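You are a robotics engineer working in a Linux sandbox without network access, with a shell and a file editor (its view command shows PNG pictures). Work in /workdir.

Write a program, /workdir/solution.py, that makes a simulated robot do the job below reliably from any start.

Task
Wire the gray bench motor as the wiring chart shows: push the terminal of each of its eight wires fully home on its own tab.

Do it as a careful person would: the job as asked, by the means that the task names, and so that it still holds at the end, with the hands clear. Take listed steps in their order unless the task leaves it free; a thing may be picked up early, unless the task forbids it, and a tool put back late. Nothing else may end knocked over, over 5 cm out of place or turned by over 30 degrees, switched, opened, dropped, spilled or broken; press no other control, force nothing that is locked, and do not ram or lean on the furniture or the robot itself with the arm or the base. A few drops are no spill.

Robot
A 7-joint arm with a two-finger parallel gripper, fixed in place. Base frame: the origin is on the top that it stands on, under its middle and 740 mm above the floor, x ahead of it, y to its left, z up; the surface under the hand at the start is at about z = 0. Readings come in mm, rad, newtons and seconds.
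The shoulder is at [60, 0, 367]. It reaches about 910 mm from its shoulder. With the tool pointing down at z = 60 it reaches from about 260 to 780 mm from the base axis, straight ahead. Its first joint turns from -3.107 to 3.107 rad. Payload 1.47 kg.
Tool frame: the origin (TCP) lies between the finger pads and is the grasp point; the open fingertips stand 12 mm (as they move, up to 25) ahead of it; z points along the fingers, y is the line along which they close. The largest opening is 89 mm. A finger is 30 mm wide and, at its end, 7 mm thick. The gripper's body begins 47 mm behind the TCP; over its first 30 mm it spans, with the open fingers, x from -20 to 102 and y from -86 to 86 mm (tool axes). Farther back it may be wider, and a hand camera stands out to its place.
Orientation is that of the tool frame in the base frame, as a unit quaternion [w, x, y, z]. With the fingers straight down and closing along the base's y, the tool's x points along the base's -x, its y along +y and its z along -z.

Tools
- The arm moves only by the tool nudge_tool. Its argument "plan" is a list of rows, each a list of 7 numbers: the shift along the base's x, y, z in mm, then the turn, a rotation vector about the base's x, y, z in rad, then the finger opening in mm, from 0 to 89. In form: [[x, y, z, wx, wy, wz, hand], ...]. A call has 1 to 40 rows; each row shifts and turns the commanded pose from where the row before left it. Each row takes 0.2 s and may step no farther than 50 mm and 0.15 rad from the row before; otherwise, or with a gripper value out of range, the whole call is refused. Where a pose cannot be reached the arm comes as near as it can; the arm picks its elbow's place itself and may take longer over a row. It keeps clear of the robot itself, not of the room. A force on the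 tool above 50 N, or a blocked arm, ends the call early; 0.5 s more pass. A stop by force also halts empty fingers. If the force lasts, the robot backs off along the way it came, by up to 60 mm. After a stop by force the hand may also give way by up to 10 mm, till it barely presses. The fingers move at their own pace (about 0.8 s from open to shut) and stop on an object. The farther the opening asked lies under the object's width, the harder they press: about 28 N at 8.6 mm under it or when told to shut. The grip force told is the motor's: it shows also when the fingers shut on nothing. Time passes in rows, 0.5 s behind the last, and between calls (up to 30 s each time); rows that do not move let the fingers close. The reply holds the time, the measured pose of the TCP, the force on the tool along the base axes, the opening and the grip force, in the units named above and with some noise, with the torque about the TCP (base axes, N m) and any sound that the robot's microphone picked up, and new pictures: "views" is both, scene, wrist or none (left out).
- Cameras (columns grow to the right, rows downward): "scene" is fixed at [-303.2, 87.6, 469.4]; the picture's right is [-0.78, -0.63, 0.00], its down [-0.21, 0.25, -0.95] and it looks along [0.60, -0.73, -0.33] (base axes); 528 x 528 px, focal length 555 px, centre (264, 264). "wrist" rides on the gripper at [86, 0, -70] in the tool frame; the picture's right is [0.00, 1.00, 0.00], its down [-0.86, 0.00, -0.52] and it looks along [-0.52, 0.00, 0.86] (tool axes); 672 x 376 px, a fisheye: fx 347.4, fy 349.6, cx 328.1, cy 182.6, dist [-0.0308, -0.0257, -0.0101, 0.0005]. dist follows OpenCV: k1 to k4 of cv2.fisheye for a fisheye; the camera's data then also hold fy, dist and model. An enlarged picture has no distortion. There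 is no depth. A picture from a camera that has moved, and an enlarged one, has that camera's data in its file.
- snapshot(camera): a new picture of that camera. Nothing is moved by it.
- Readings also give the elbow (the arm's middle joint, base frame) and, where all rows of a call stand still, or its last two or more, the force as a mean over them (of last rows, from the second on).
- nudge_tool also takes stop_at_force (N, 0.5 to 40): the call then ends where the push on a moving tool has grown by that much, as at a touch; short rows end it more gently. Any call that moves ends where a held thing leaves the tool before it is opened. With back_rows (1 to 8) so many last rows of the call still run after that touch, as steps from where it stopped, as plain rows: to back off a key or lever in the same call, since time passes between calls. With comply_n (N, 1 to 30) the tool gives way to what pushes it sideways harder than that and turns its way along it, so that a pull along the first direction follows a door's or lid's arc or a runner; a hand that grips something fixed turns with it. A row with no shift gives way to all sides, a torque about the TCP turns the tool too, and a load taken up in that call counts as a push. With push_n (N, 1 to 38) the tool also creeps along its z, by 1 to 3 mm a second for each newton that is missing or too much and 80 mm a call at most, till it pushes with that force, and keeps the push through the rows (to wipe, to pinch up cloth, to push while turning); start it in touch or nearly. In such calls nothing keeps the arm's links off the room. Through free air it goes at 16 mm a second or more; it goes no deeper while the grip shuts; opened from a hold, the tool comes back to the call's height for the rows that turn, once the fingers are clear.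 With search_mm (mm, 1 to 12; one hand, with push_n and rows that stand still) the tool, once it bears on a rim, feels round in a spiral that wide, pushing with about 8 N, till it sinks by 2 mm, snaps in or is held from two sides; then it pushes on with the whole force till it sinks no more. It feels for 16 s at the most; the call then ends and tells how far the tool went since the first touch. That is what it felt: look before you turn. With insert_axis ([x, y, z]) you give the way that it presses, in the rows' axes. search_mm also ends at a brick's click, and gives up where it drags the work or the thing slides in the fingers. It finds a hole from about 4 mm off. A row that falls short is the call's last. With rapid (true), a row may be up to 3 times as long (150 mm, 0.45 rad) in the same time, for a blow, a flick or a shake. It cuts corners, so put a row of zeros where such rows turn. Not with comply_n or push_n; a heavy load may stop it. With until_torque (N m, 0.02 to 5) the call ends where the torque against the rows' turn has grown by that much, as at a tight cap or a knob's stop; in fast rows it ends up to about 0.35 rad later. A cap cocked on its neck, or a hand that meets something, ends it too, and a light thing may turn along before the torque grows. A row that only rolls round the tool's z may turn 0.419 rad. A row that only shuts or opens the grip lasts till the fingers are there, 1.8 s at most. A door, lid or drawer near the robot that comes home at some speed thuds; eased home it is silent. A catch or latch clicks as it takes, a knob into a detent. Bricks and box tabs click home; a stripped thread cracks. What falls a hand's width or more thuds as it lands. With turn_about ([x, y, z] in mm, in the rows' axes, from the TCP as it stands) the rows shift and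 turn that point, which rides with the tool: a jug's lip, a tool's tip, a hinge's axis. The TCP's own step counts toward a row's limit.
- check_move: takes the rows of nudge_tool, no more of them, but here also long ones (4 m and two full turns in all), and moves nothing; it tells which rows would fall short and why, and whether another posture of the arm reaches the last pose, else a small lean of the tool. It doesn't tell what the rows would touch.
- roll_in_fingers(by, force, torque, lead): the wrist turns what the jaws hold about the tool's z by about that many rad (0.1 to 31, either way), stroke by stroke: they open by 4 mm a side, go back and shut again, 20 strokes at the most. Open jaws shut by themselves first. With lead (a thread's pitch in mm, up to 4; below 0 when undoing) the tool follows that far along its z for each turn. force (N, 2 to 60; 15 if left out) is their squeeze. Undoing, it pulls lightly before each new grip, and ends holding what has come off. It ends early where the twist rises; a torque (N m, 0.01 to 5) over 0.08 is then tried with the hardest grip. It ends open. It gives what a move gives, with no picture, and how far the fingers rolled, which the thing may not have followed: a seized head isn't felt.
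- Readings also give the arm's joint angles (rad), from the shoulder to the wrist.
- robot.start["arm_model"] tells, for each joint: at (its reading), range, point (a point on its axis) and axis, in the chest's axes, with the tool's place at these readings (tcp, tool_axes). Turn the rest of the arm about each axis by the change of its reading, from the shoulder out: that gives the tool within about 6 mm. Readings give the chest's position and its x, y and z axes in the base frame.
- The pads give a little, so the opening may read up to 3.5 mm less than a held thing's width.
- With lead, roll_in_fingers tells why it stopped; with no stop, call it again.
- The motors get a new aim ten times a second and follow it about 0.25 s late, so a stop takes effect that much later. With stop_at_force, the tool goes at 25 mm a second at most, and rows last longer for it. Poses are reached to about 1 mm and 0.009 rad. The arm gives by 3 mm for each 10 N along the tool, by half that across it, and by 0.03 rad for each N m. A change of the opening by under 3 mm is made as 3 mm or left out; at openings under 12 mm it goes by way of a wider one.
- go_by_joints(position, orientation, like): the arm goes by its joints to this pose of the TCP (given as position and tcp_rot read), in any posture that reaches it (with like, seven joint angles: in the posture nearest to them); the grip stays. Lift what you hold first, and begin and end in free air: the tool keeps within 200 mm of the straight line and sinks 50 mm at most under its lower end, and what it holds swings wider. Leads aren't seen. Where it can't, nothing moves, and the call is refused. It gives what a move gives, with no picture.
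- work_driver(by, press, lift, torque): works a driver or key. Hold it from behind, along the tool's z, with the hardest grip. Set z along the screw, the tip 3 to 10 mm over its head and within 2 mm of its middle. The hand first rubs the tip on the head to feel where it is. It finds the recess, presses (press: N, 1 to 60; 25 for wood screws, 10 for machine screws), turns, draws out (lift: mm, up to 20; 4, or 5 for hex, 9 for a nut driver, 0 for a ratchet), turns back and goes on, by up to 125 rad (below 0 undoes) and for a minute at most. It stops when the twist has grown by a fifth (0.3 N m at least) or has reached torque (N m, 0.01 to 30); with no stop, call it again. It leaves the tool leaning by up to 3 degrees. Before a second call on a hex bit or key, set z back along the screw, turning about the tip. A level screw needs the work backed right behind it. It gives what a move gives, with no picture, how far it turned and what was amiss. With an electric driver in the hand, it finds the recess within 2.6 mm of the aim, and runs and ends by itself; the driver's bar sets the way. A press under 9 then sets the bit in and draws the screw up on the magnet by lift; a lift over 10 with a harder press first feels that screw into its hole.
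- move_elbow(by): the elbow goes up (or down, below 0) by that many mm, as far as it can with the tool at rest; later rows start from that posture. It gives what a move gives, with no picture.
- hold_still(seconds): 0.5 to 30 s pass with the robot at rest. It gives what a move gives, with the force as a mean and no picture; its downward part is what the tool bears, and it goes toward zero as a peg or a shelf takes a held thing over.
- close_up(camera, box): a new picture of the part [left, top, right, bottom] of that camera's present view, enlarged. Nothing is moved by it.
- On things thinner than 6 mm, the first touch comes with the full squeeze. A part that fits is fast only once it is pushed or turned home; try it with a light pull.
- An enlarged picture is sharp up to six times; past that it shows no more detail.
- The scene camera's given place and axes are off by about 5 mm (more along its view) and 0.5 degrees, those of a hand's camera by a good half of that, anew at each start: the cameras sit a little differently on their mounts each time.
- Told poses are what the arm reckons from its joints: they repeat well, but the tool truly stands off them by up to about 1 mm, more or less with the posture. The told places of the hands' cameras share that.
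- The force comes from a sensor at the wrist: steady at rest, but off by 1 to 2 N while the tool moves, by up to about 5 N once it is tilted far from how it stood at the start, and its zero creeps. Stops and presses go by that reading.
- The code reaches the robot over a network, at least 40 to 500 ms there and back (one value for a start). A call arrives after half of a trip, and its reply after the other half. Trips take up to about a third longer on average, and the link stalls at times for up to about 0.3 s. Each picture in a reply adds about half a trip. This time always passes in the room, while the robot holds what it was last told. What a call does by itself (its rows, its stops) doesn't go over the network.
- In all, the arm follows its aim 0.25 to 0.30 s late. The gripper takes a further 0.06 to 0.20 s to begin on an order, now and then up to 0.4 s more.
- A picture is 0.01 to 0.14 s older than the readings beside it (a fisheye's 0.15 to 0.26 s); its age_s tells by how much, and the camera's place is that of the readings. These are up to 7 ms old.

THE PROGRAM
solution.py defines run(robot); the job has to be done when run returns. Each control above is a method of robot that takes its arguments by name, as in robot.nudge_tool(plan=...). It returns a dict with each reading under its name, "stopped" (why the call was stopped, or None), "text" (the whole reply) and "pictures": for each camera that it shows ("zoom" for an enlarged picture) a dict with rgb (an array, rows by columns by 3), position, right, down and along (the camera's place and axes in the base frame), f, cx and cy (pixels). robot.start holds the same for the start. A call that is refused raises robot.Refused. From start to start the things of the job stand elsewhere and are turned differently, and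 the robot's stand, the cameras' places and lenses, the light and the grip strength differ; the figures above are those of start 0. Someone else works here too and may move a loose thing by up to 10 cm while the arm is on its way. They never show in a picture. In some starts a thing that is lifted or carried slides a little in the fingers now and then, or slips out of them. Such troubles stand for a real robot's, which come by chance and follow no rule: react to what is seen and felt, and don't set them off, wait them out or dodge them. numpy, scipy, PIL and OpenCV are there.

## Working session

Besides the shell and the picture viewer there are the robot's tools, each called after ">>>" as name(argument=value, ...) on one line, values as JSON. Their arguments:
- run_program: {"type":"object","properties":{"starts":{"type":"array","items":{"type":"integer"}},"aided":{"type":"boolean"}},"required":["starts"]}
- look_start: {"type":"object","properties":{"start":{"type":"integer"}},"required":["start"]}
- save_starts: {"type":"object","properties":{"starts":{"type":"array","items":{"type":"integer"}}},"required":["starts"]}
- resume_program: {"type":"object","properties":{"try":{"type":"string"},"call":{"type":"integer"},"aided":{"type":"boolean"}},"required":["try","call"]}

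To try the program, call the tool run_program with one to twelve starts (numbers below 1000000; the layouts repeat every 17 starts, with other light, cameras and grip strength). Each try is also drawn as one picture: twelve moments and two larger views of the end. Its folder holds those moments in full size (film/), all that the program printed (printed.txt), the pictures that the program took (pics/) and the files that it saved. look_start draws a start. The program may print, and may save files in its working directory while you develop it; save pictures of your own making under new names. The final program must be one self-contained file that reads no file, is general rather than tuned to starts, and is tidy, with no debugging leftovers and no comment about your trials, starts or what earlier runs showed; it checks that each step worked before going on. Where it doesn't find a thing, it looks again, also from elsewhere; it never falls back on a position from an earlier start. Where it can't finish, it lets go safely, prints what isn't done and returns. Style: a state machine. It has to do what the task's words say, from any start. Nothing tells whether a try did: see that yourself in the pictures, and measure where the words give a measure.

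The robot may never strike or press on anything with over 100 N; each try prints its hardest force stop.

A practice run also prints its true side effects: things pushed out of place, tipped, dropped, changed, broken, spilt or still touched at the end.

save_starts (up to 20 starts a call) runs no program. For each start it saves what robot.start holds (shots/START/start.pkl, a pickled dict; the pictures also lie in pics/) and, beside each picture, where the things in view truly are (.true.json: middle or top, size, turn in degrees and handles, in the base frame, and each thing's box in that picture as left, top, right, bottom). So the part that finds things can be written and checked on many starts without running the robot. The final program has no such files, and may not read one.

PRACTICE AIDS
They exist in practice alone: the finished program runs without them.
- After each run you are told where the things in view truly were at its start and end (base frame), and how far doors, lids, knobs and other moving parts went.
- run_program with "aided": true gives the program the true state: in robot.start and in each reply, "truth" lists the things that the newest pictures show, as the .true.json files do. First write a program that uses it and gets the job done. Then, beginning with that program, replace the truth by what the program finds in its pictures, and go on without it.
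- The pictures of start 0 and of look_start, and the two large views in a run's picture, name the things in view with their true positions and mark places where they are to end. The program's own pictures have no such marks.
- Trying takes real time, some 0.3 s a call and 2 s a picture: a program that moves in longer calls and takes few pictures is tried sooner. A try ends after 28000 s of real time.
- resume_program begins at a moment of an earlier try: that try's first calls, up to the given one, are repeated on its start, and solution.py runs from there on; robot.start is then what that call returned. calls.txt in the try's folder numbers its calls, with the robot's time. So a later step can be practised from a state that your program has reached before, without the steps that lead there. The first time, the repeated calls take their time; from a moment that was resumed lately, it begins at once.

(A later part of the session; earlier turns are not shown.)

```bash
cd /workdir; ls; ls src dev; wc -l src/*.py; cat dev/build.sh; ls runs | tail -20
```

```text
__pycache__
dev
pics
runs
shots
solution.py
src
start0
v
dev:
base.py
build.sh
cal0.npy
cal0.py
cal1.py
cal2.py
cal3.py
col.py
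colstat.py
crop.py
cu.py
devtail.py
e1.py
e_common.py
exp.py
fit0.py
geo.py
hf.py
len.py
lib.py
mont.py
pl.py
show.py
sv.py
sv2.py
t1.py

src:
10_model.py
20_motor.py
30_colours.py
40_terminals.py
50_plan.py
60_arm.py
70_job.py
90_run.py
  246 src/10_model.py
  139 src/20_motor.py
   67 src/30_colours.py
  173 src/40_terminals.py
  168 src/50_plan.py
  127 src/60_arm.py
  369 src/70_job.py
    2 src/90_run.py
 1291 total
#!/bin/bash
# build.sh dev [extra.py] | final
cd /workdir
if [ "$1" = final ]; then cat src/*.py | grep -v '#DEV' > solution.py; else cat src/*.py dev/devtail.py $2 > solution.py; fi
python -m py_compile solution.py && wc -l solution.py
014_start2
014_start4
014_start6
014_start9
015_start1
015_start10
015_start11
015_start15
015_start2
015_start3
015_start6
015_start9
016_start0
016_start10
016_start15
016_start4
016_start6
016_start9
017_start6
018_start7
```

```bash
cd /workdir; cat src/00*.py src/10_model.py
```

```text
"""Wires the bench motor: every spade terminal goes onto the tab that the chart gives for its colour.

Lengths are in mm and angles in degrees unless a name says otherwise. Once the motor is found, all
places are in the motor frame: its origin is on the table under the middle of the lower row of tabs,
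x points into the motor, y to the left and z up.
"""
import itertools
from collections import Counter
from dataclasses import dataclass
from functools import lru_cache

import cv2
import numpy as np
from scipy import ndimage
from scipy.optimize import least_squares
from scipy.spatial import cKDTree
from scipy.spatial.transform import Rotation


# ---------------------------------------------------------------- geometry

class Pose:
    """A rigid transform."""

    def __init__(self, p=(0, 0, 0), R=None):
        self.p = np.array(p, float)
        self.R = np.eye(3) if R is None else np.array(R, float)

    def __call__(self, points):
        return np.asarray(points, float) @ self.R.T + self.p

    def __matmul__(self, other):
        return Pose(self(other.p), self.R @ other.R)

    def inverse(self):
        return Pose(-self.p @ self.R, self.R.T)

    def shifted(self, by):
        return Pose(self.p + by, self.R)

    def at_height(self, z):
        return Pose([self.p[0], self.p[1], z], self.R)

    def varied(self, change):
        """This pose after a shift and a rotation vector (rad), both in its own axes."""
        return self @ Pose(change[:3], Rotation.from_rotvec(change[3:6]).as_matrix())


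def turn(axis, angle):
    return Rotation.from_euler(axis, angle, degrees=True).as_matrix()


def turn_between(start, end):
    return Rotation.from_matrix(end @ start.T).as_rotvec()


def bearing(vector):
    return float(np.degrees(np.arctan2(vector[1], vector[0])))


def wrapped(angle, around=0.0):
    return (angle - around + 180) % 360 - 180 + around


def unit(vector):
    return vector / (np.linalg.norm(vector, axis=-1, keepdims=True) + 1e-12)


def facing(yaw, tilt=0.0):
    """Tool axes with the fingers down and the camera looking along yaw; tilt swings the tips ahead."""
    return turn('z', yaw) @ turn('y', -tilt) @ np.diag([-1.0, 1.0, -1.0])


def corners(box):
    """The corners of a box (x0, x1, y0, y1, z0, z1)."""
    return np.array(list(itertools.product(box[0:2], box[2:4], box[4:6])), float)


def lattice(box, step):
    """Points that fill a box, at most one step apart."""
    spans = [np.linspace(low, high, int(np.ceil((high - low) / step)) + 1) for low, high in np.reshape(box, (3, 2))]
    return np.stack(np.meshgrid(*spans), -1).reshape(-1, 3)


# ---------------------------------------------------------------- the shapes of motor, terminal and hand

# Feet of the tabs in the chart's order: the lower row from the left, then the upper row from the left.
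TABS = np.array([[0, 45, 56], [0, 15, 56], [0, -15, 56], [0, -45, 56],
                 [0, 58, 98], [0, 28, 98], [0, -2, 98], [0, -34, 98]], float)
TAB_NAMES = ['START', 'COM', 'RUN', 'CAP', 'LINE', 'NEUT', 'LINK', 'GND']
TAB_MIDDLES = TABS + [-2.5, 0, 0]
TAB_PLATE = corners((0, 0.05, -5.75, 5.75, -3.6, 3.6))
TAB_BLADE = np.vstack([corners((-8.1, 0, -3.05, 3.05, -0.45, 0.45)), corners((-9.55, -9.5, -2, 2, -0.25, 0.25))])
TAB_STRAP = corners((0, 0.05, 0, 30, -1.7, 1.7)) + TABS[6]
MOTOR_BOXES = [(5, 170, -105, 105, 25, 132), (25, 170, -125, 125, 0, 165), (-1, 6, -62, 72, 43, 125)]

# A terminal's frame lies at its middle, with x toward its mouth and y across its width.
HALF_LENGTH, HALF_WIDTH, HALF_HEIGHT = 13.5, 5.3, 3.3
SLEEVE = corners((-2.5, HALF_LENGTH, -HALF_WIDTH, HALF_WIDTH, -HALF_HEIGHT, HALF_HEIGHT))
BARREL = np.array([turn('x', angle) @ [x, 3.2, 0] for x in (-HALF_LENGTH, -2.5) for angle in range(0, 360, 30)])


def fingertip(opening):
    """How far the fingertips stand ahead of the TCP; they swing on links of 55 mm."""
    return float(np.sqrt(55 ** 2 - (opening / 2 - 8.5) ** 2) - 29.8)


def hand_boxes(opening):
    """The hand as boxes in the tool frame; the first two are the finger plates."""
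    half, tip = opening / 2, fingertip(opening)
    one_side = [(15, half, half + 7, tip - 37, tip),
                (7.5, half + 7, half + 14, tip - 37, tip - 5),
                (14, half + 1, half + 17, -47, tip - 35),
                (8, half + 17, half + 27, -47, tip - 39),
                (8, half + 27, half + 39, -47, tip - 48),
                (8, half + 27, 46 + 0.9 * half, -70, tip - 57)]
    boxes = [(-x, x, *sorted((side * y0, side * y1)), z0, z1)
             for x, y0, y1, z0, z1 in one_side for side in (1, -1)]
    body = [(-22, 22, -43, 43, -77, -47), (-14, 14, -51, 51, -110, -47), (-30, 30, -37, 37, -240, -77),
            (-42, 42, -22, 22, -240, -77), (-22, 22, -48, 48, -240, -110), (-55, -30, -15, 15, -120, -81)]
    camera = [(69, 103, -22, 22, -96, -61), (34, 85, -6, 6, -140, -85)]
    return np.array(boxes + body + camera)


# ---------------------------------------------------------------- cameras

class View:
    """A picture with the pose of its camera and, for the wrist camera, of the hand in front of it."""

    def __init__(self, picture, camera, tool=None, opening=None):
        self.picture, self.camera, self.tool, self.opening = picture, camera, tool, opening
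        self.rgb = picture['rgb']
        self.height, self.width = self.rgb.shape[:2]

    def project(self, points, camera=None):
        lens = self.picture
        x, y, z = np.moveaxis((camera or self.camera).inverse()(points), -1, 0)
        if lens.get('model') == 'fisheye':
            radius = np.hypot(x, y) + 1e-9
            scale = self._distorted(np.arctan2(radius, z)) / radius
        else:
            scale = 1 / np.maximum(z, 1.0)
        return np.stack([lens['cx'] + lens['f'] * x * scale,
                         lens['cy'] + lens.get('fy', lens['f']) * y * scale], -1)

    def _distorted(self, angle):
        return angle * np.polyval([*self.picture['dist'][::-1], 1], angle ** 2)

    def rays(self, pixels):
        lens = self.picture
        flat = (np.asarray(pixels, float) - [lens['cx'], lens['cy']]) / [lens['f'], lens.get('fy', lens['f'])]
        ahead = np.ones(flat.shape[:-1])
        if lens.get('model') == 'fisheye':
            radius, angles = np.linalg.norm(flat, axis=-1) + 1e-9, np.linspace(0, 1.25, 200)
            ahead = radius / np.tan(np.interp(radius, self._distorted(angles), angles))
        return unit(np.concatenate([flat, ahead[..., None]], -1)) @ self.camera.R.T

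    def on_level(self, pixels, z):
        """Where the pixels' rays come down to the height z."""
        rays = self.rays(pixels)
        return self.camera.p + rays * ((z - self.camera.p[2]) / np.minimum(rays[..., 2:], -1e-3))

    def scale(self, point):
        """Pixels for each mm at a point."""
        return self.picture['f'] / max(self.camera.inverse()(point)[2], 1.0)

    def covered(self, solids, margin=0):
        """The mask of the pixels that these convex solids cover."""
        mask = np.zeros((self.height, self.width), np.uint8)
        for solid in solids:
            pixels = np.clip(self.project(solid) - 0.5, -1e5, 1e5)
            cv2.fillConvexPoly(mask, cv2.convexHull(np.round(pixels * 8).astype(np.int32)), 1, shift=3)
        return cv2.dilate(mask, disc(margin)) > 0

    def hand(self):
        """The parts of the hand that stand in the picture."""
        return [self.tool(corners(box)) for box in hand_boxes(self.opening)[:13]]


def disc(radius):
    size = 2 * int(round(radius)) + 1
    return cv2.getStructuringElement(cv2.MORPH_ELLIPSE, (size, size))


def sample(image, pixels, outside=0.0):
    """Values of an image between its pixels, whose middles lie at half numbers."""
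    return ndimage.map_coordinates(np.asarray(image, np.float32), [pixels[..., 1] - 0.5, pixels[..., 0] - 0.5],
                                   order=1, cval=outside)


def outline(view, solids, hidden=(), gap=3.0):
    """Points on the seen outline of a union of convex solids, and the outline's normals in the picture."""
    shapes = []
    for solid in [*solids, *hidden]:
        pixels = view.project(solid)
        ring = cv2.convexHull(pixels.astype(np.float32), returnPoints=False)[:, 0]
        sides = np.roll(pixels[ring], -1, 0) - pixels[ring]
        normals = unit(sides[:, ::-1] * [1, -1])
        normals *= np.sign(((pixels[ring] - pixels.mean(0)) * normals).sum())
        shapes.append((solid[ring], np.linalg.norm(sides, axis=1), normals, (normals * pixels[ring]).sum(1)))
    points, directions, owners = [], [], []
    for index, (ring, lengths, normals, _) in enumerate(shapes[:len(solids)]):
        for start, end, length, normal in zip(ring, np.roll(ring, -1, 0), lengths, normals):
            count = min(int(length / gap), 60)
            points += [start + (end - start) * (k + 1) / (count + 1) for k in range(count)]
            directions += [normal] * count
            owners += [index] * count
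    points, directions = np.reshape(points, (-1, 3)), np.reshape(directions, (-1, 2))
    pixels = view.project(points)
    seen = ((pixels > 4) & (pixels < [view.width - 4, view.height - 4])).all(1)
    for index, (_, _, normals, offsets) in enumerate(shapes):
        margin = 1.5 if index < len(solids) else 4.0
        seen &= ((pixels @ normals.T - offsets).max(1) > margin) | (np.array(owners) == index)
    return points[seen], directions[seen]


def falling_edges(image, pixels, normals, reach):
    """The steepest fall of a grey image, or change of a coloured one, along each normal: its pixel and slope."""
    steps = np.arange(-reach - 1, reach + 1.01, 0.5)
    lines = pixels[:, None] + steps[None, :, None] * normals[:, None]
    profiles = [sample(channel, lines) for channel in cv2.split(image)]
    falls = -2 * ndimage.gaussian_filter1d(profiles, 1.5, axis=2, order=1, mode='nearest')
    fall = falls[0] if len(falls) == 1 else np.linalg.norm(falls, axis=0)
    rows, best = np.arange(len(pixels)), fall[:, 1:-1].argmax(1) + 1
    before, peak, after = fall[rows, best - 1], fall[rows, best], fall[rows, best + 1]
    fraction = np.clip((after - before) / np.maximum(2 * (2 * peak - before - after), 1e-9), -1, 1)
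    return pixels + (steps[best] + 0.5 * fraction)[:, None] * normals, peak


def edge_misses(view, camera, points, normals, pixels):
    """How far the points lie outside the edges found for them."""
    return ((view.project(points, camera) - pixels) * normals).sum(1)


def softened(misses, size):
    """Residuals for a least-squares fit in which misses far above this size count for little."""
    return misses / (1 + (misses / size) ** 2) ** 0.35


def peaks(image, radius, floor, count):
    """The pixels of the strongest local maxima."""
    rows, columns = np.nonzero((image >= cv2.dilate(image, disc(radius))) & (image > floor))
    order = np.argsort(-image[rows, columns])[:count]
    return np.stack([columns[order], rows[order]], 1) + 0.5

cat: 'src/00*.py': No such file or directory
```

```bash
cd /workdir; cat src/50_plan.py src/60_arm.py
```

```text
# ---------------------------------------------------------------- planning grasps

HOLD_DEPTH = 22.3       # from the TCP down to the axis of a held terminal
FLOOR_GAP = 0.4         # under the fingertips while they shut
CLEARANCE = 1.5
APPROACH = 130.0        # the hand comes and goes this far along its fingers

TERMINAL_POINTS = np.vstack([lattice((-2.5, HALF_LENGTH, -HALF_WIDTH, HALF_WIDTH, -HALF_HEIGHT, HALF_HEIGHT), 7),
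                             lattice((-HALF_LENGTH, -6, -2.7, 2.7, -2.7, 2.7), 6)])
MOTOR_POINTS = np.vstack([*(TAB_BLADE + foot for foot in TABS),
                          lattice((0, 0, -62, 72, 43, 125), 7), lattice((5, 5, -105, 105, 25, 132), 7),
                          lattice((25, 25, -130, 130, 0, 140), 10), lattice((50, 140, -130, 130, 163, 163), 20)])
# The part of the bench over which the wires of the lower row hang once they are plugged in.
UNDER_LOOPS = np.array([(0, 45), (-42, 43), (-70, 35), (-95, 19), (-115, -2), (-124, -33), (-121, -65), (-111, -97),
                        (-83, -127), (-45, -135), (0, -90)], np.float32)


@dataclass
class Grasp:
    """Where the hand shuts on a terminal."""
    kind: str               # 'sides' or 'ends'
    tool: Pose
    opening: float
    hold: Pose              # the terminal in the tool frame once the fingers are shut
    cost: float

    @property
    def width(self):
        return float(np.ptp(self.hold(TERMINAL_POINTS)[:, 1]))


def is_upper(tab):
    return bool(TABS[tab, 2] > TABS[0, 2])


def seat(tab):
    """The pose of a terminal that is fully home on this tab."""
    return Pose(TABS[tab] - [HALF_LENGTH, 0, 0])


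def obstacles(terminals):
    return np.vstack([MOTOR_POINTS, *(terminal(TERMINAL_POINTS) for terminal in terminals)])


def clearance(tool, opening, points, approach=APPROACH):
    """The least distance from these points to the hand, which comes in that far along its fingers."""
    boxes = hand_boxes(opening)
    local = tool.inverse()(points)[:, None]
    gaps = np.maximum(boxes[:, 0::2] - [0, 0, approach] - local, local - boxes[:, 1::2])
    return float(np.sqrt((np.maximum(gaps, 0) ** 2).sum(2).min()))


def can_plug(tab, hold, points):
    """Whether the hand has room to push a terminal that it holds like this home."""
    home = seat(tab) @ hold.inverse()
    return home.R[2, 2] < -0.8 and clearance(home.shifted([-1.5, 0, 0]), 14, points, 0) > 0.1


def finger_height(tool, opening):
    """The height of the fingers' lowest corner."""
    return min(tool(corners(box))[:, 2].min() for box in hand_boxes(opening)[:4])


def upright(terminal):
    """The same terminal with the upper one of its two flat sides as its top."""
    return terminal if terminal.R[2, 2] >= 0 else terminal @ Pose(R=turn('x', 180))


def side_tool(terminal, pitch, lean, reverse, stick_out, opening=17.0, aside=0.0):
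    """The tool's pose for holding a terminal by its sides, with the camera behind it or, reversed, ahead of it."""
    R = turn('z', attitude(terminal)[0]) @ turn('y', -pitch) @ turn('x', lean) @ facing(180 * reverse)
    tool = Pose(terminal([HALF_LENGTH - stick_out, 0, 0]), R) @ Pose([0, aside, -HOLD_DEPTH])
    return tool @ Pose([0, 0, max(FLOOR_GAP - finger_height(tool, opening), 0) / R[2, 2]])


def side_grasps(terminal, stick_outs):
    """Holds by the sides in which the mouth is that far ahead of the TCP; leaning, they reach closer to the motor."""
    _, rise, roll = attitude(terminal)
    pitches = {round(float(np.clip(rise * share, -30, 30))) for share in (0, 0.5, 1)}
    leans = {0, -5, 5, -9, 9} | {round(float(np.clip(roll, -limit, limit))) for limit in (15, 25)}
    for pitch, lean, reverse, stick_out in itertools.product(pitches, leans, (False, True), stick_outs):
        for opening, aside in ((17, 0), (14, 0), (19, 2), (19, -2)):
            opening += 2 * (15 < abs(roll - lean) < 55)
            tool = side_tool(terminal, pitch, lean, reverse, stick_out, opening, aside)
            hold = (tool.inverse() @ upright(terminal)).shifted([0, aside, 0])
            pinched = hold([[1, y, z] for y in (-HALF_WIDTH, HALF_WIDTH) for z in (-HALF_HEIGHT, HALF_HEIGHT)])
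            bite = fingertip(2 * HALF_WIDTH) - np.sort(pinched[:, 2])[1]
            if bite > 2.6:
                skew = abs(roll - lean) + abs(rise - pitch)
                cost = 8 * max(6 - bite, 0) + skew + 3 * abs(opening - 17) + 8 * stick_outs.index(stick_out)
                yield Grasp('sides', tool, opening, hold, cost)


def end_grasps(terminal):
    """Holds from mouth to barrel, just above the wire; tilted back, they reach right up to the motor."""
    heading, rise, _ = attitude(terminal)
    pinch = terminal.p - [0, 0, 1.1 + HALF_LENGTH * abs(terminal.R[2, 0])]
    for yaw in (heading + 90, heading - 90) if abs(rise) < 20 else ():
        for tilt, along in ((3, 0), (-4, -7), (12, 10), (18, 10.5), (24, 11), (30, 11), (-12, -10)):
            R = facing(yaw, tilt)
            tool = Pose(pinch - R @ [along, 0, fingertip(2 * HALF_LENGTH)], R)
            tool = tool.shifted([0, 0, max(0.2 - finger_height(tool, 2 * HALF_LENGTH), 0)])
            yield Grasp('ends', tool, 35.0, tool.inverse() @ upright(terminal), 50 + 0.6 * abs(tilt))


def covered_area(local, x_range, y_range):
    """How many square mm of a strip on both sides of the x axis have a point above or below them."""
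    x, y = local[:, 0], abs(local[:, 1])
    cells = local[(x > x_range[0]) & (x < x_range[1]) & (y >= y_range[0]) & (y < y_range[1]), :2] // 2
    return 4.0 * len(np.unique(cells @ [1, 1000]))


def crowding(grasp, own, foreign):
    """The cost of the wire that would get under the fingers or between them."""
    half, back = grasp.opening / 2, grasp.tool.inverse()
    if grasp.kind == 'ends':
        return covered_area(back(foreign[foreign[:, 2] > 7]), (-15, 15), (0, half + 7))
    under = covered_area(back(np.vstack([own, foreign])), (-15, 15), (half, half + 7))
    return 0.4 * under + 1.5 * covered_area(back(foreign), (-15, 15), (0, half - 1))


def near(points, place, radius):
    return points[np.linalg.norm(points[:, :2] - place[:2], axis=1) < radius]


def under_loops(terminal):
    """How deep a terminal and the room to take it reach in under the wires of the lower row."""
    spots = terminal([[HALF_LENGTH, 0, 0], [3, 13, 0], [3, -13, 0], [-22, 13, 0], [-22, -13, 0]])
    return max(cv2.pointPolygonTest(UNDER_LOOPS, (x, y), True) for x, y, _ in spots.tolist())


def lies_free(terminal, tab, points, leans=(0,)):
    """Whether the hand has room to take a terminal for plugging it in."""
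    ways = [(True, 21.0), (False, 21.0)] if is_upper(tab) else [(False, 25.5)]
    return any(clearance(side_tool(terminal, 0, lean, *way), 17, points) >= CLEARANCE for lean in leans for way in ways)


def laying_tool(terminal, hold, opening):
    """The tool's pose for laying a held terminal down like this, as nearly as the hand can lean."""
    tool = terminal @ hold.inverse()
    excess = max(np.arccos(np.clip(-tool.R[2, 2], -1, 1)) - np.radians(42), 0)
    R = Rotation.from_rotvec(unit(np.cross(tool.R[:, 2], [0, 0, -1])) * excess).as_matrix() @ tool.R
    tool = Pose(terminal.p - R @ hold.p, R)
    lowest = min(finger_height(tool, opening) - FLOOR_GAP, (tool @ hold)(TERMINAL_POINTS)[:, 2].min())
    return tool.shifted([0, 0, -lowest])


def resting_places(terminal, own, foreign, others, extra_cost):
    """Poses in which a terminal may lie free of wires and other terminals, the best first."""
    root = own[np.argmax(own[:, 0] - abs(own[:, 2] - 40))]
    detours = np.linalg.norm(own - root, axis=1) + np.linalg.norm(own - terminal.p, axis=1)
    reach = max(0.85 * np.percentile(detours, 95), np.linalg.norm(terminal.p - root), 112)
    heading, spots = attitude(terminal)[0], []
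    for place in lattice((-220, -40, -150, 150, 0, 0), 6):
        way = np.linalg.norm(place[:2] - terminal.p[:2])
        if np.linalg.norm(place - root) < reach and (way < 100 or np.linalg.norm(place - root) < 130):
            # A wire swings about its root and takes the terminal part of the way round with it.
            natural = heading + 0.55 * wrapped(bearing(place - root) - bearing(terminal.p - root))
            wires, terminals = near(foreign, place, 40), near(others, place, 62)
            for swing in (0, 25, -25):
                pose = lying(place, natural + swing)
                local, back = pose.inverse()(wires), pose.inverse()(terminals)
                cost = (way + 0.8 * abs(swing) + extra_cost(pose) + covered_area(local, (-28, 16), (0, 9))
                        + 0.2 * covered_area(local, (-30, 20), (9, 19)) + covered_area(back, (-60, -14), (0, 8)))
                spots.append((cost, pose))
    return [pose for _, pose in sorted(spots, key=lambda spot: spot[0])]


# ---------------------------------------------------------------- the arm

class Blocked(Exception):
    """A move through free air did not arrive."""


class Arm:
    """The robot's controls and readings in a frame of choice."""

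    def __init__(self, robot):
        self.robot, self.reading = robot, robot.start
        self.frame, self.mount = Pose(), np.zeros(6)
        self.opening = 89.0
        self.lens = robot.start['pictures'].get('wrist') or robot.snapshot(camera='wrist')['pictures']['wrist']
        self.eye = self.pose.inverse() @ self.told_camera(self.lens)

    @staticmethod
    def told_camera(picture):
        return Pose(picture['position'], Rotation.from_matrix(
            np.stack([picture['right'], picture['down'], picture['along']], 1)).as_matrix())

    @property
    def pose(self):
        told = Pose(self.reading['position'], Rotation.from_quat(np.roll(self.reading['tcp_rot'], -1)).as_matrix())
        return self.frame.inverse() @ told

    @property
    def force(self):
        return np.asarray(self.reading.get('mean force', self.reading['ft_force'])) @ self.frame.R

    @property
    def width(self):
        return self.reading['width']

    def twist(self, pose):
        """About the angle that the last joint has with the tool at this pose."""
        placed = self.frame @ pose
        return wrapped(180 + bearing(placed.p - [60, 0, 0]) - bearing(-placed.R[:, 0]))

    def follow(self, poses, **options):
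        """Steps the commanded pose as from the first pose through the others; returns why it stopped."""
        rows = [[*(self.frame.R @ (b.p - a.p)), *(self.frame.R @ turn_between(a.R, b.R)), self.opening]
                for a, b in zip(poses, poses[1:])]
        for first in range(0, len(rows), 40):
            self.reading = self.robot.nudge_tool(plan=np.array(rows[first:first + 40]).tolist(), **options)
            if self.reading['stopped']:
                break
        return self.reading['stopped']

    def path(self, targets, pace):
        """Poses from the present one along straight lines through the targets, at most pace apart."""
        poses = [self.pose]
        for target in targets:
            start = poses[-1]
            swing = wrapped(bearing(target.R[:, 0]) - bearing(start.R[:, 0]), self.twist(start) - self.twist(target))
            lean = turn_between(start.R, turn('z', -swing) @ target.R)
            angle = abs(np.radians(swing)) + np.linalg.norm(lean)
            count = int(max(np.linalg.norm(target.p - start.p) / pace, angle / 0.13)) + 1
            poses += [Pose(start.p + (target.p - start.p) * share,
                           turn('z', swing * share) @ Rotation.from_rotvec(lean * share).as_matrix() @ start.R)
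                      for share in np.arange(1, count + 1) / count]
        return poses

    def move(self, *targets, opening=None, pace=40.0, careful=False):
        """Goes through free air; a careful move ends where something tugs at the hand."""
        self.opening = self.opening if opening is None else float(opening)
        for _ in range(3):
            stopped = self.follow(self.path(targets, pace), **({'stop_at_force': 7} if careful else {}))
            if stopped:
                raise Blocked(stopped)
            if self.is_at(targets[-1]):
                return
            self.rest()
            note('short', self.pose.p, targets[-1].p)  #DEV
            nearest = int(np.argmin([np.linalg.norm(target.p - self.pose.p) for target in targets]))
            targets = targets[nearest:]
        raise Blocked('the arm fell short of its aim')

    def raise_elbow(self):
        """Undoes the sideways drift of the elbow, which uses up the range of the last joint."""
        if abs(self.reading['joint angles'][2]) > 0.45:
            note('elbow', self.reading['joint angles'], self.reading['elbow'])  #DEV
            self.reading = self.robot.move_elbow(by=100)
            note('elbow', self.reading['joint angles'], self.reading['elbow'], self.reading['text'][:100])  #DEV

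    def is_at(self, target):
        return (np.linalg.norm(self.pose.p - target.p) < 4
                and np.linalg.norm(turn_between(self.pose.R, target.R)) < 0.06)

    def feel(self, target, force, pace=4.0):
        """Goes slowly toward the target; returns whether it met something on the way."""
        return bool(self.follow(self.path([target], pace), stop_at_force=force))

    def nudge(self, shift, pace=2.0, rotation=(0, 0, 0)):
        """Shifts and turns (rad) the commanded pose, also while the tool bears on something."""
        count = int(np.linalg.norm(shift) / pace) + 1
        return self.follow([Pose().varied(np.r_[shift, rotation] * k / count) for k in range(count + 1)])

    def grip(self, opening):
        self.opening = opening
        self.nudge((0, 0, 0))

    def rest(self, seconds=0.5):
        self.reading = self.robot.hold_still(seconds=seconds)

    def view(self, picture):
        camera = self.frame.inverse() @ self.told_camera(picture).varied(self.mount)
        return View(picture, camera, self.pose, self.width)

    def as_told(self, view):
        """The view in the base frame, without the correction of the camera's mount."""
        return View(view.picture, self.told_camera(view.picture), self.frame @ view.tool, view.opening)

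    def look(self, points):
        """An enlarged wrist picture that holds these points, taken with the arm at rest."""
        self.rest()
        whole = View(self.lens, (self.pose @ self.eye).varied(self.mount))
        pixels, size = whole.project(points), np.array([whole.width, whole.height])
        half = np.clip(np.ptp(pixels, axis=0).max() / 2, 45, 200)
        middle = np.clip((pixels.min(0) + pixels.max(0)) / 2, [half, 30], size - [half, 30])
        reach = np.minimum(half, np.minimum(middle, size - middle))
        box = [int(value) for value in (*(middle - reach), *(middle + reach))]
        reply = self.robot.close_up(camera='wrist', box=box)
        note('eye', (self.pose.inverse() @ self.frame.inverse() @ self.told_camera(reply['pictures']['zoom'])).p - self.eye.p, [k for k in reply if k not in ('truth', 'text', 'pictures')])  #DEV
        return self.view(reply['pictures']['zoom'])
```

```bash
cd /workdir; cat src/70_job.py src/90_run.py; cat dev/devtail.py
```

```text
# ---------------------------------------------------------------- the job

TRAVEL_HEIGHT = 450.0
BOARD = corners((-10, 0, -62, 72, 45, 108))
BENCH = corners((-236, 0, -150, 150, 0, 20))
CHART = corners((215, 290, -190, 200, 150, 345))
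BOARD_POSES = [Pose([-110, 0, 200], facing(0)), Pose([-75, -45, 120], facing(35)), Pose([-75, 55, 120], facing(-35)),
               Pose([-50, 5, 100], facing(0)), Pose([-55, 5, 90], facing(0, 25))]
FINGER_POSE = Pose([-150, 0, 200], facing(0, -20))
CHART_POSES = [Pose([-170, 0, 300], facing(0, 45)), Pose([-210, 0, 360], facing(0, 40)),
               Pose([-130, 30, 260], facing(-4, 55))]
SURVEY_POSES = [Pose([-52, -85, 220], facing(0, -25)), Pose([-52, 85, 220], facing(0, -25)),
                Pose([-195, 0, 195], facing(0, 7))]
SURVEY_SHIFTS = [(0, 0, 0), (-20, -160, 0), (-20, 160, 0), (-130, -70, 0), (-130, 90, 0), (-10, 0, 40)]
WIRING_ORDER = [2, 3, 1, 0, 5, 4, 6, 7]       # the lower row first, and in each row the inner wires first
TRIES_PER_WIRE = 10
PUSH_LIMIT = 30.0


class GiveUp(Exception):
    """The job cannot be finished."""


class Job:
    """The state machine: each state is a method that returns the next one."""

    def __init__(self, robot):
        self.robot, self.arm = robot, Arm(robot)
        self.palette = self.table = self.bench = None
        self.seated = set()
        self.loose = {}             # tab: pose of its terminal, as last seen
        self.tries = Counter()      # tab: times that the hand went for its terminal
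        self.moves = Counter()      # tab: times that its terminal was laid down elsewhere
        self.failures = Counter()   # (tab, kind of grasp): failures since the terminal was last moved
        self.tab = self.grasp = self.hold = None
        self.to_plug = True

    def run(self):
        state, hitches = self.find_motor, 0
        while state:
            note('==', state.__name__, self.tab)  #DEV
            try:
                state = state()
            except Blocked as hitch:
                note('BLOCKED', hitch)  #DEV
                hitches += 1
                if hitches > 12 or self.palette is None:
                    raise GiveUp('the arm was held up') from hitch
                state = self.let_go if state in (self.set_down, self.release) or not self.hold else self.set_down

    # -- getting to know the bench

    def travel(self, place, yaw, tilt):
        """Goes high over everything on the bench, round the base, to a place in the base frame."""
        start = self.arm.pose
        first, last = bearing(start.p), bearing(place)
        radius = min(np.linalg.norm(start.p[:2]), np.linalg.norm(place[:2]), 480)
        arc = [Pose(turn('z', angle) @ [max(radius, 330), 0, TRAVEL_HEIGHT], turn('z', angle - first) @ start.R)
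               for angle in np.linspace(first, last, int(abs(last - first) / 20) + 2)]
        self.arm.move(*arc, Pose([*place[:2], TRAVEL_HEIGHT], facing(yaw, tilt)), opening=89.0)

    def board_near(self, place):
        """Looks at a place from several sides for the terminal board."""
        for side in (55, -55, 0):
            eye = np.r_[place, 0] - turn('z', bearing(place) + side) @ [190, 0, 0]
            yaw = bearing(place) + (65 if side >= 0 else -65)
            try:
                self.travel(eye - facing(yaw, -20) @ self.arm.eye.p, yaw, -20)
            except Blocked:
                continue
            frame = find_board(self.arm.look(np.r_[place, 0] + corners((-170, 170, -170, 170, 50, 50))))
            if frame:
                return frame
        return None

    def find_motor(self):
        arm, views, tried = self.arm, [], []
        home = bearing(arm.pose.p)
        for angle in (None, 0, -55, 55, -110, 110):
            if angle is not None:
                angle = float(np.clip(home + angle, -150, 150))
                self.travel(turn('z', angle) @ [400, 0, 0], angle + 75, -20)
                arm.rest()
            for camera in ('scene', 'wrist'):
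                views.append(arm.view(self.robot.snapshot(camera=camera)['pictures'][camera]))
            for place in wire_fans(views):
                if all(np.linalg.norm(place - earlier) > 60 for earlier in tried):
                    tried.append(place)
                    frame = self.board_near(place)
                    if frame:
                        arm.frame = frame
                        return self.calibrate
        raise GiveUp('the motor was not found')

    def calibrate(self):
        arm = self.arm
        calibration = Calibration(arm.frame)
        arm.move(BOARD_POSES[0].at_height(380))
        for pose in BOARD_POSES:
            arm.move(pose, pace=30)
            calibration.add_board(arm.as_told(arm.look(BOARD)))
            arm.frame, arm.mount = calibration.frame, calibration.mount
        arm.move(FINGER_POSE, opening=17.0)
        calibration.add_fingers(arm.as_told(arm.look(arm.pose(corners((-15, 15, -20, 20, -10, 25))))))
        arm.frame, arm.mount = calibration.frame, calibration.mount
        self.table = np.median(arm.look(BENCH).rgb.reshape(-1, 3), axis=0)
        return self.read_chart

    def read_chart(self):
        for pose in CHART_POSES:
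            self.arm.move(pose, opening=89.0)
            chart = read_swatches(self.arm.look(CHART))
            if chart:
                self.palette = Palette(*chart, self.table)
                return self.survey
        raise GiveUp('the chart could not be read')

    # -- choosing a terminal

    @property
    def due(self):
        """The tabs that may be wired next."""
        waiting = [tab for tab in WIRING_ORDER if tab not in self.seated]
        return [tab for tab in waiting if is_upper(tab) == is_upper(waiting[0])]

    def survey(self):
        """Finds the loose terminals, also any that has come off its tab again."""
        for shift in SURVEY_SHIFTS:
            views, region = [], BENCH + [*shift[:2], 0]
            for pose in SURVEY_POSES:
                self.arm.move(pose.shifted(shift), opening=89)
                views.append(self.arm.look(region))
            self.arm.raise_elbow()
            self.bench = Survey(views, self.palette, region)
            found = {tab: self.bench.terminal(tab) for tab in WIRING_ORDER}
            self.seated -= {tab for tab, (pose, agreement) in found.items()
                            if agreement > 0.55 and np.linalg.norm(pose.p - seat(tab).p) > 15}
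            self.loose = {tab: pose for tab, (pose, _) in found.items() if pose and tab not in self.seated}
            note('loose', {tab: (*pose.p.round().astype(int).tolist(), *np.round(attitude(pose)).astype(int).tolist()) for tab, pose in self.loose.items()})  #DEV
            if not self.due:
                return self.inspect
            if any(tab in self.loose for tab in self.due):
                return self.choose
        raise GiveUp('a terminal was not found')

    def neighbours(self, tab):
        """The poses of all the other terminals."""
        return [seat(other) for other in self.seated] + [pose for other, pose in self.loose.items() if other != tab]

    def wires(self, tab):
        """Points of the terminal's own wire, and of all the others."""
        own = self.bench.points[tab]
        own = own[np.linalg.norm(own[:, :2] - self.loose[tab].p[:2], axis=1) > 17]
        return own, np.vstack([wire for other, wire in enumerate(self.bench.points) if other != tab])

    def best_grasp(self, tab, to_plug):
        """The best grasp for plugging a terminal in, or for just moving it; None if there is no room for any."""
        terminal, points = self.loose[tab], obstacles(self.neighbours(tab))
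        if to_plug:
            grasps = list(side_grasps(terminal, (21.0, 25.5) if is_upper(tab) else (25.5,)))
        else:
            grasps = [*side_grasps(terminal, (18.0, 25.5, -4.0)), *end_grasps(terminal)]
        grasps = [grasp for grasp in grasps if abs(self.arm.twist(grasp.tool)) < 155]
        own, foreign = (near(wire, terminal.p, 70) for wire in self.wires(tab))
        for grasp in grasps:
            grasp.cost += crowding(grasp, own, foreign) + 90 * self.failures[tab, grasp.kind]
            grasp.cost += 0.05 * abs(self.arm.twist(grasp.tool))
        return next((grasp for grasp in sorted(grasps, key=lambda grasp: grasp.cost)
                     if clearance(grasp.tool, grasp.opening, points) >= CLEARANCE
                     and (not to_plug or can_plug(tab, grasp.hold, points))), None)

    def plan(self, tab, to_plug, limit=np.inf):
        """Settles on a terminal and a grasp, if there is one that costs less than the limit."""
        self.tab, self.to_plug, self.grasp = tab, to_plug, self.best_grasp(tab, to_plug)
        note('plan', tab, to_plug, limit, self.grasp and (self.grasp.kind, round(self.grasp.cost), self.grasp.opening, self.grasp.hold.p.round(1), self.grasp.tool.R[:2, 2].round(2)))  #DEV
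        return self.grasp is not None and self.grasp.cost < limit

    def wired_before(self, tab):
        """The poses that the terminals of the row below will have."""
        return [seat(other) for other in WIRING_ORDER if is_upper(other) < is_upper(tab)]

    def choose(self):
        """Picks the next terminal to plug in or, where it has no room for that, to lay down elsewhere."""
        tabs = [tab for tab in WIRING_ORDER if tab in self.loose and self.tries[tab] < TRIES_PER_WIRE]
        for tab in tabs:
            terminal = self.loose[tab]
            if tab not in self.due and self.tries[tab] < 3:
                boxed_in = not lies_free(terminal, tab, obstacles(self.wired_before(tab)), (0, 5, -5))
                if (boxed_in or under_loops(terminal) > 8 * self.moves[tab]) and self.plan(tab, False, 200):
                    return self.approach
        for limit in (170, 350, np.inf):
            for tab in tabs:
                if tab in self.due and (self.plan(tab, True, limit + 120 * self.moves[tab])
                                        or self.plan(tab, False, limit + 60 - 40 * self.moves[tab])):
                    return self.approach
        raise GiveUp('no way was found to take a terminal')

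    # -- taking it

    def approach(self):
        """Looks at the chosen terminal from close by and plans the grasp again from that."""
        arm, tab = self.arm, self.tab
        self.tries[tab] += 1
        above = self.grasp.tool @ Pose([0, 0, -APPROACH])
        arm.move(above.at_height(max(above.p[2], 165)), opening=self.grasp.opening)
        arm.move(above, self.grasp.tool @ Pose([0, 0, -62]), pace=18)
        view = arm.look(self.loose[tab].p + corners((-38, 38, -38, 38, 0, 0)))
        terminal = self.bench.refine(tab, self.loose[tab], view)
        if terminal is None:
            return self.withdraw
        self.loose[tab] = terminal
        self.bench.narrow(view)
        if not self.plan(tab, self.to_plug) and not self.plan(tab, False):
            return self.withdraw
        if np.linalg.norm(turn_between(arm.pose.R, self.grasp.tool.R)) > 0.3:
            arm.move(above.at_height(165), (self.grasp.tool @ Pose([0, 0, -APPROACH])).at_height(165))
        return self.pick

    def pick(self):
        """Comes down round the terminal, feeling for the table, and shuts the fingers."""
        arm, grasp = self.arm, self.grasp
        self.failures[self.tab, grasp.kind] += 1
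        arm.move(grasp.tool @ Pose([0, 0, -60]), opening=grasp.opening, pace=18)
        arm.move(grasp.tool @ Pose([0, 0, -12]), pace=10)
        arm.rest()
        if grasp.kind == 'ends' or finger_height(grasp.tool, grasp.opening) > 1.2:
            arm.feel(grasp.tool, 8, 2)
        else:
            if not arm.feel(grasp.tool.shifted([0, 0, 1.5]), 4, 3):
                arm.feel(grasp.tool.shifted([0, 0, -3.5]), 3, 0.5)
            arm.nudge([0, 0, FLOOR_GAP])
        note('down', arm.pose.p - grasp.tool.p)  #DEV
        hold = Pose([grasp.hold.p[0], 0, arm.pose.inverse()(self.loose[self.tab].p)[2]], grasp.hold.R)
        if hold.p[2] > fingertip(2 * HALF_WIDTH) + 1.1:
            return self.withdraw
        arm.grip(0.0 if grasp.kind == 'sides' else 2 * HALF_LENGTH - 5)
        if abs(arm.width - grasp.width) > 2.2:
            return self.let_go
        self.hold = hold
        return self.lift if self.to_plug else self.set_down

    def resting_tool(self):
        """Where to take the hand so that the terminal which it holds comes to lie free."""
        tab, terminal, opening = self.tab, self.loose[self.tab], self.grasp.opening
        others = self.neighbours(tab)
        now, later = obstacles(others), obstacles(others + self.wired_before(tab))

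        def extra_cost(pose):
            unmoved = not self.to_plug and np.linalg.norm(pose.p - terminal.p) < 10
            return 100 * unmoved + 8 * is_upper(tab) * max(under_loops(pose) + 12, 0)
        for pose in resting_places(terminal, *self.wires(tab), now[len(MOTOR_POINTS):], extra_cost):
            # The wire's spring turns the terminal and draws it back a little when it is let go.
            back = pose.p + 4 * unit(terminal.p - pose.p)
            sprung = [pose] + [lying(back, attitude(pose)[0] + error) for error in (-10, 10)]
            tool = laying_tool(pose, self.hold, opening)
            if (abs(self.arm.twist(tool)) < 160 and all(lies_free(spot, tab, later) for spot in sprung)
                    and clearance(tool, opening, now) >= CLEARANCE):
                note('rest', pose.p, round(attitude(pose)[0]))  #DEV
                return tool
        return self.grasp.tool

    def set_down(self):
        arm, rest = self.arm, self.resting_tool()
        raised = arm.pose @ Pose([0, 0, -12])
        arm.move(raised, rest @ Pose([0, 0, min(rest.p[2] - raised.p[2], -12)]), rest @ Pose([0, 0, -8]),
                 pace=5, careful=True)
        arm.feel(rest, 4, 3)
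        self.moves[self.tab] += 1
        self.failures[self.tab, 'sides'] = self.failures[self.tab, 'ends'] = 0
        return self.let_go

    def let_go(self):
        self.arm.grip(max(self.arm.opening, self.arm.width + 6))
        self.hold = None
        return self.withdraw

    def withdraw(self):
        arm = self.arm
        if arm.pose.p[2] < 150:
            arm.move(arm.pose @ Pose([0, 0, -50]), pace=5, careful=True)
            arm.move((arm.pose @ Pose([0, 0, -80])).at_height(180), pace=20)
        return self.survey

    # -- plugging it in

    @property
    def home(self):
        """The tool's pose with the held terminal fully on its tab."""
        return seat(self.tab) @ self.hold.inverse()

    def check_hold(self, then):
        """Measures how the terminal sits in the fingers, and goes on only if it can be plugged in like that."""
        arm = self.arm
        view = arm.look((arm.pose @ self.hold)(corners((-26, 24, -17, 17, -6, 6))))
        if arm.width < 5:
            return self.let_go
        hold = measure_hold(view, self.hold)
        note('hold', self.hold.p, hold and hold.p, arm.width, dev_truth(self, view))  #DEV
        if hold is None:
            return self.set_down
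        hold.p[1] = np.clip(hold.p[1], -0.3, 0.3)
        self.hold = hold
        return then if can_plug(self.tab, hold, obstacles(seat(other) for other in self.seated)) else self.set_down

    def lift(self):
        self.arm.move(self.arm.pose @ Pose([0, 0, -30]), pace=5, careful=True)
        return self.check_hold(self.carry)

    def carry(self):
        """Takes the terminal high over the other wires to just before its tab."""
        arm, home = self.arm, self.home
        height = home.p[2] + 28
        arm.move(arm.pose @ Pose([0, 0, arm.pose.p[2] - height]), home.shifted([-48, 0, 28]),
                 home.shifted([-26, 0, 20]), home.shifted([-17, 0, 0]), pace=5, careful=True)
        return self.check_hold(self.push)

    def press(self):
        """Pushes in steps, giving way to the sides, till the terminal snaps on; returns whether it then holds."""
        arm, home = self.arm, self.home
        arm.nudge(home.p - arm.pose.p)
        aim, lean, snapped = home.p, np.zeros(3), False
        for _ in range(12):
            snapped, force = snapped or 'snap' in str(arm.reading.get('heard')), arm.force
            if -force[0] > (16 if snapped else PUSH_LIMIT) or arm.pose.p[0] > home.p[0] + 6:
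                break
            step, error = np.array([3.5, 0.3 * force[1], 0.2 * force[2]]), turn_between(arm.pose.R, home.R)
            arm.nudge(step, 1.5, error)
            aim, lean = aim + step, lean + error
        arm.nudge(arm.pose.p - aim, 4, -lean)
        short = home.p[0] - arm.pose.p[0]
        before, zero = arm.pose.p[0], arm.force[0]
        arm.nudge([-3.5, 0, 0], 4)
        pull, given = arm.force[0] - zero, before - arm.pose.p[0]
        note('pushed', snapped, arm.pose.p - home.p, 'pull', round(pull, 1), round(given, 1), arm.force)  #DEV
        arm.nudge([3.5, 0, 0], 4)
        return pull > 2 and given < 1 and (short < 4 if snapped else abs(short) < 1.5)

    def push(self):
        arm = self.arm
        for height in (0.0, 2.5, -2.5):
            self.hold = self.hold @ Pose([0, 0, -height])
            arm.move(self.home.shifted([-14, 0, 0]), pace=5, careful=True)
            arm.rest()
            if self.press():
                self.seated.add(self.tab)
                return self.release
            arm.move(self.home.shifted([-20, 0, 0]), pace=4)
            trouble = self.check_hold(None)
            if trouble:
                return trouble
        return self.set_down

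    def release(self):
        """Lets go and leaves backward, from under the upper tabs."""
        arm = self.arm
        arm.grip(17.0)
        self.hold = None
        at = arm.pose.shifted([min(-30 - arm.pose.p[0], -4), 0, 3])
        arm.move(at, at @ Pose([0, 0, -10]), at.shifted([-20, 0, 0]) @ Pose([0, 0, -35]), pace=5, careful=True)
        arm.move(at.shifted([-35, 0, 0]).at_height(190), pace=25)
        return self.survey

    def inspect(self):
        for pose in BOARD_POSES[:1]:
            self.arm.move(pose, opening=89.0)
            self.arm.look(BOARD + corners((-40, 0, 0, 0, 0, 0)))
        return None


def run(robot):
    Job(robot).run()


# ---- development wrapper
import pickle as _pk, traceback as _tb, time as _tm
_LOG = open('log.txt', 'w', buffering=1)
_ST = dict(n=0, job=None, calls=0)
np.set_printoptions(suppress=True, precision=2, linewidth=200)
def note(*a):
    j = _ST['job']
    print(f"[{j.arm.reading['time_s'] if j else 0:.0f}s c{_ST['calls']}]", *a, file=_LOG)
class _Rec:
    def __init__(s, r): s._r = r; s.start = r.start; s.Refused = r.Refused; s.truth = r.start.get('truth')
    def __getattr__(s, k):
        f = getattr(s._r, k)
        def g(**kw):
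            o = f(**kw); _ST['calls'] += 1
            if o.get('truth') and o.get('pictures'): s.truth = o['truth']
            if k == 'nudge_tool' and _ST['job']:
                a = _ST['job'].arm; a.reading = o; P = a.pose
                print(f"   c{_ST['calls']} n{len(kw['plan'])} w{kw['plan'][-1][6]:.0f}", P.p.round(1), f"yaw{bearing(-P.R[:,0]):.1f} tilt{np.degrees(np.arcsin(-P.R[2,0])):.1f}", 'F', a.force.round(1), o['width'], o['grip_force'], "j%.1f,%.1f,%.1f,%.1f"%tuple(o['joint angles'][k] for k in (2,4,5,6)), o.get('heard') or '', (o['stopped'] or '')[:70], file=_LOG)
            return o
        return g
_view = Arm.view
def _rview(self, picture):
    v = _view(self, picture); _ST['n'] += 1
    _pk.dump(dict(picture=picture, camera=(v.camera.p, v.camera.R), tool=(v.tool.p, v.tool.R), opening=v.opening, frame=(self.frame.p, self.frame.R), mount=self.mount, truth=self.robot.truth), open(f"v{_ST['n']:03d}.pkl", 'wb'))
    note('view', _ST['n'])
    return v
Arm.view = _rview
def run(robot):
    j = Job(_Rec(robot)); _ST['job'] = j
    try:
        (DEVMAIN if 'DEVMAIN' in globals() else Job.run)(j)
    except Exception:
        note(_tb.format_exc()); print(_tb.format_exc()[-600:])
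    note('END cpu', _tm.process_time())
_NAMES='yellow brown red orange black white blue green'.split()
def dev_truth(j, view):
    t=[t for t in (j.robot.truth or []) if t['name']==_NAMES[j.tab]+' spade terminal']
    if not t: return None
    return 'TRUE', (j.arm.frame @ view.tool).inverse()(t[0]['centre']), t[0]['tilt']
def dev_look(j):
    v=j.arm.look(j.arm.pose(corners((-32, 25, -40, 40, 15, 28)))); note('devlook', dev_truth(j, v))
```

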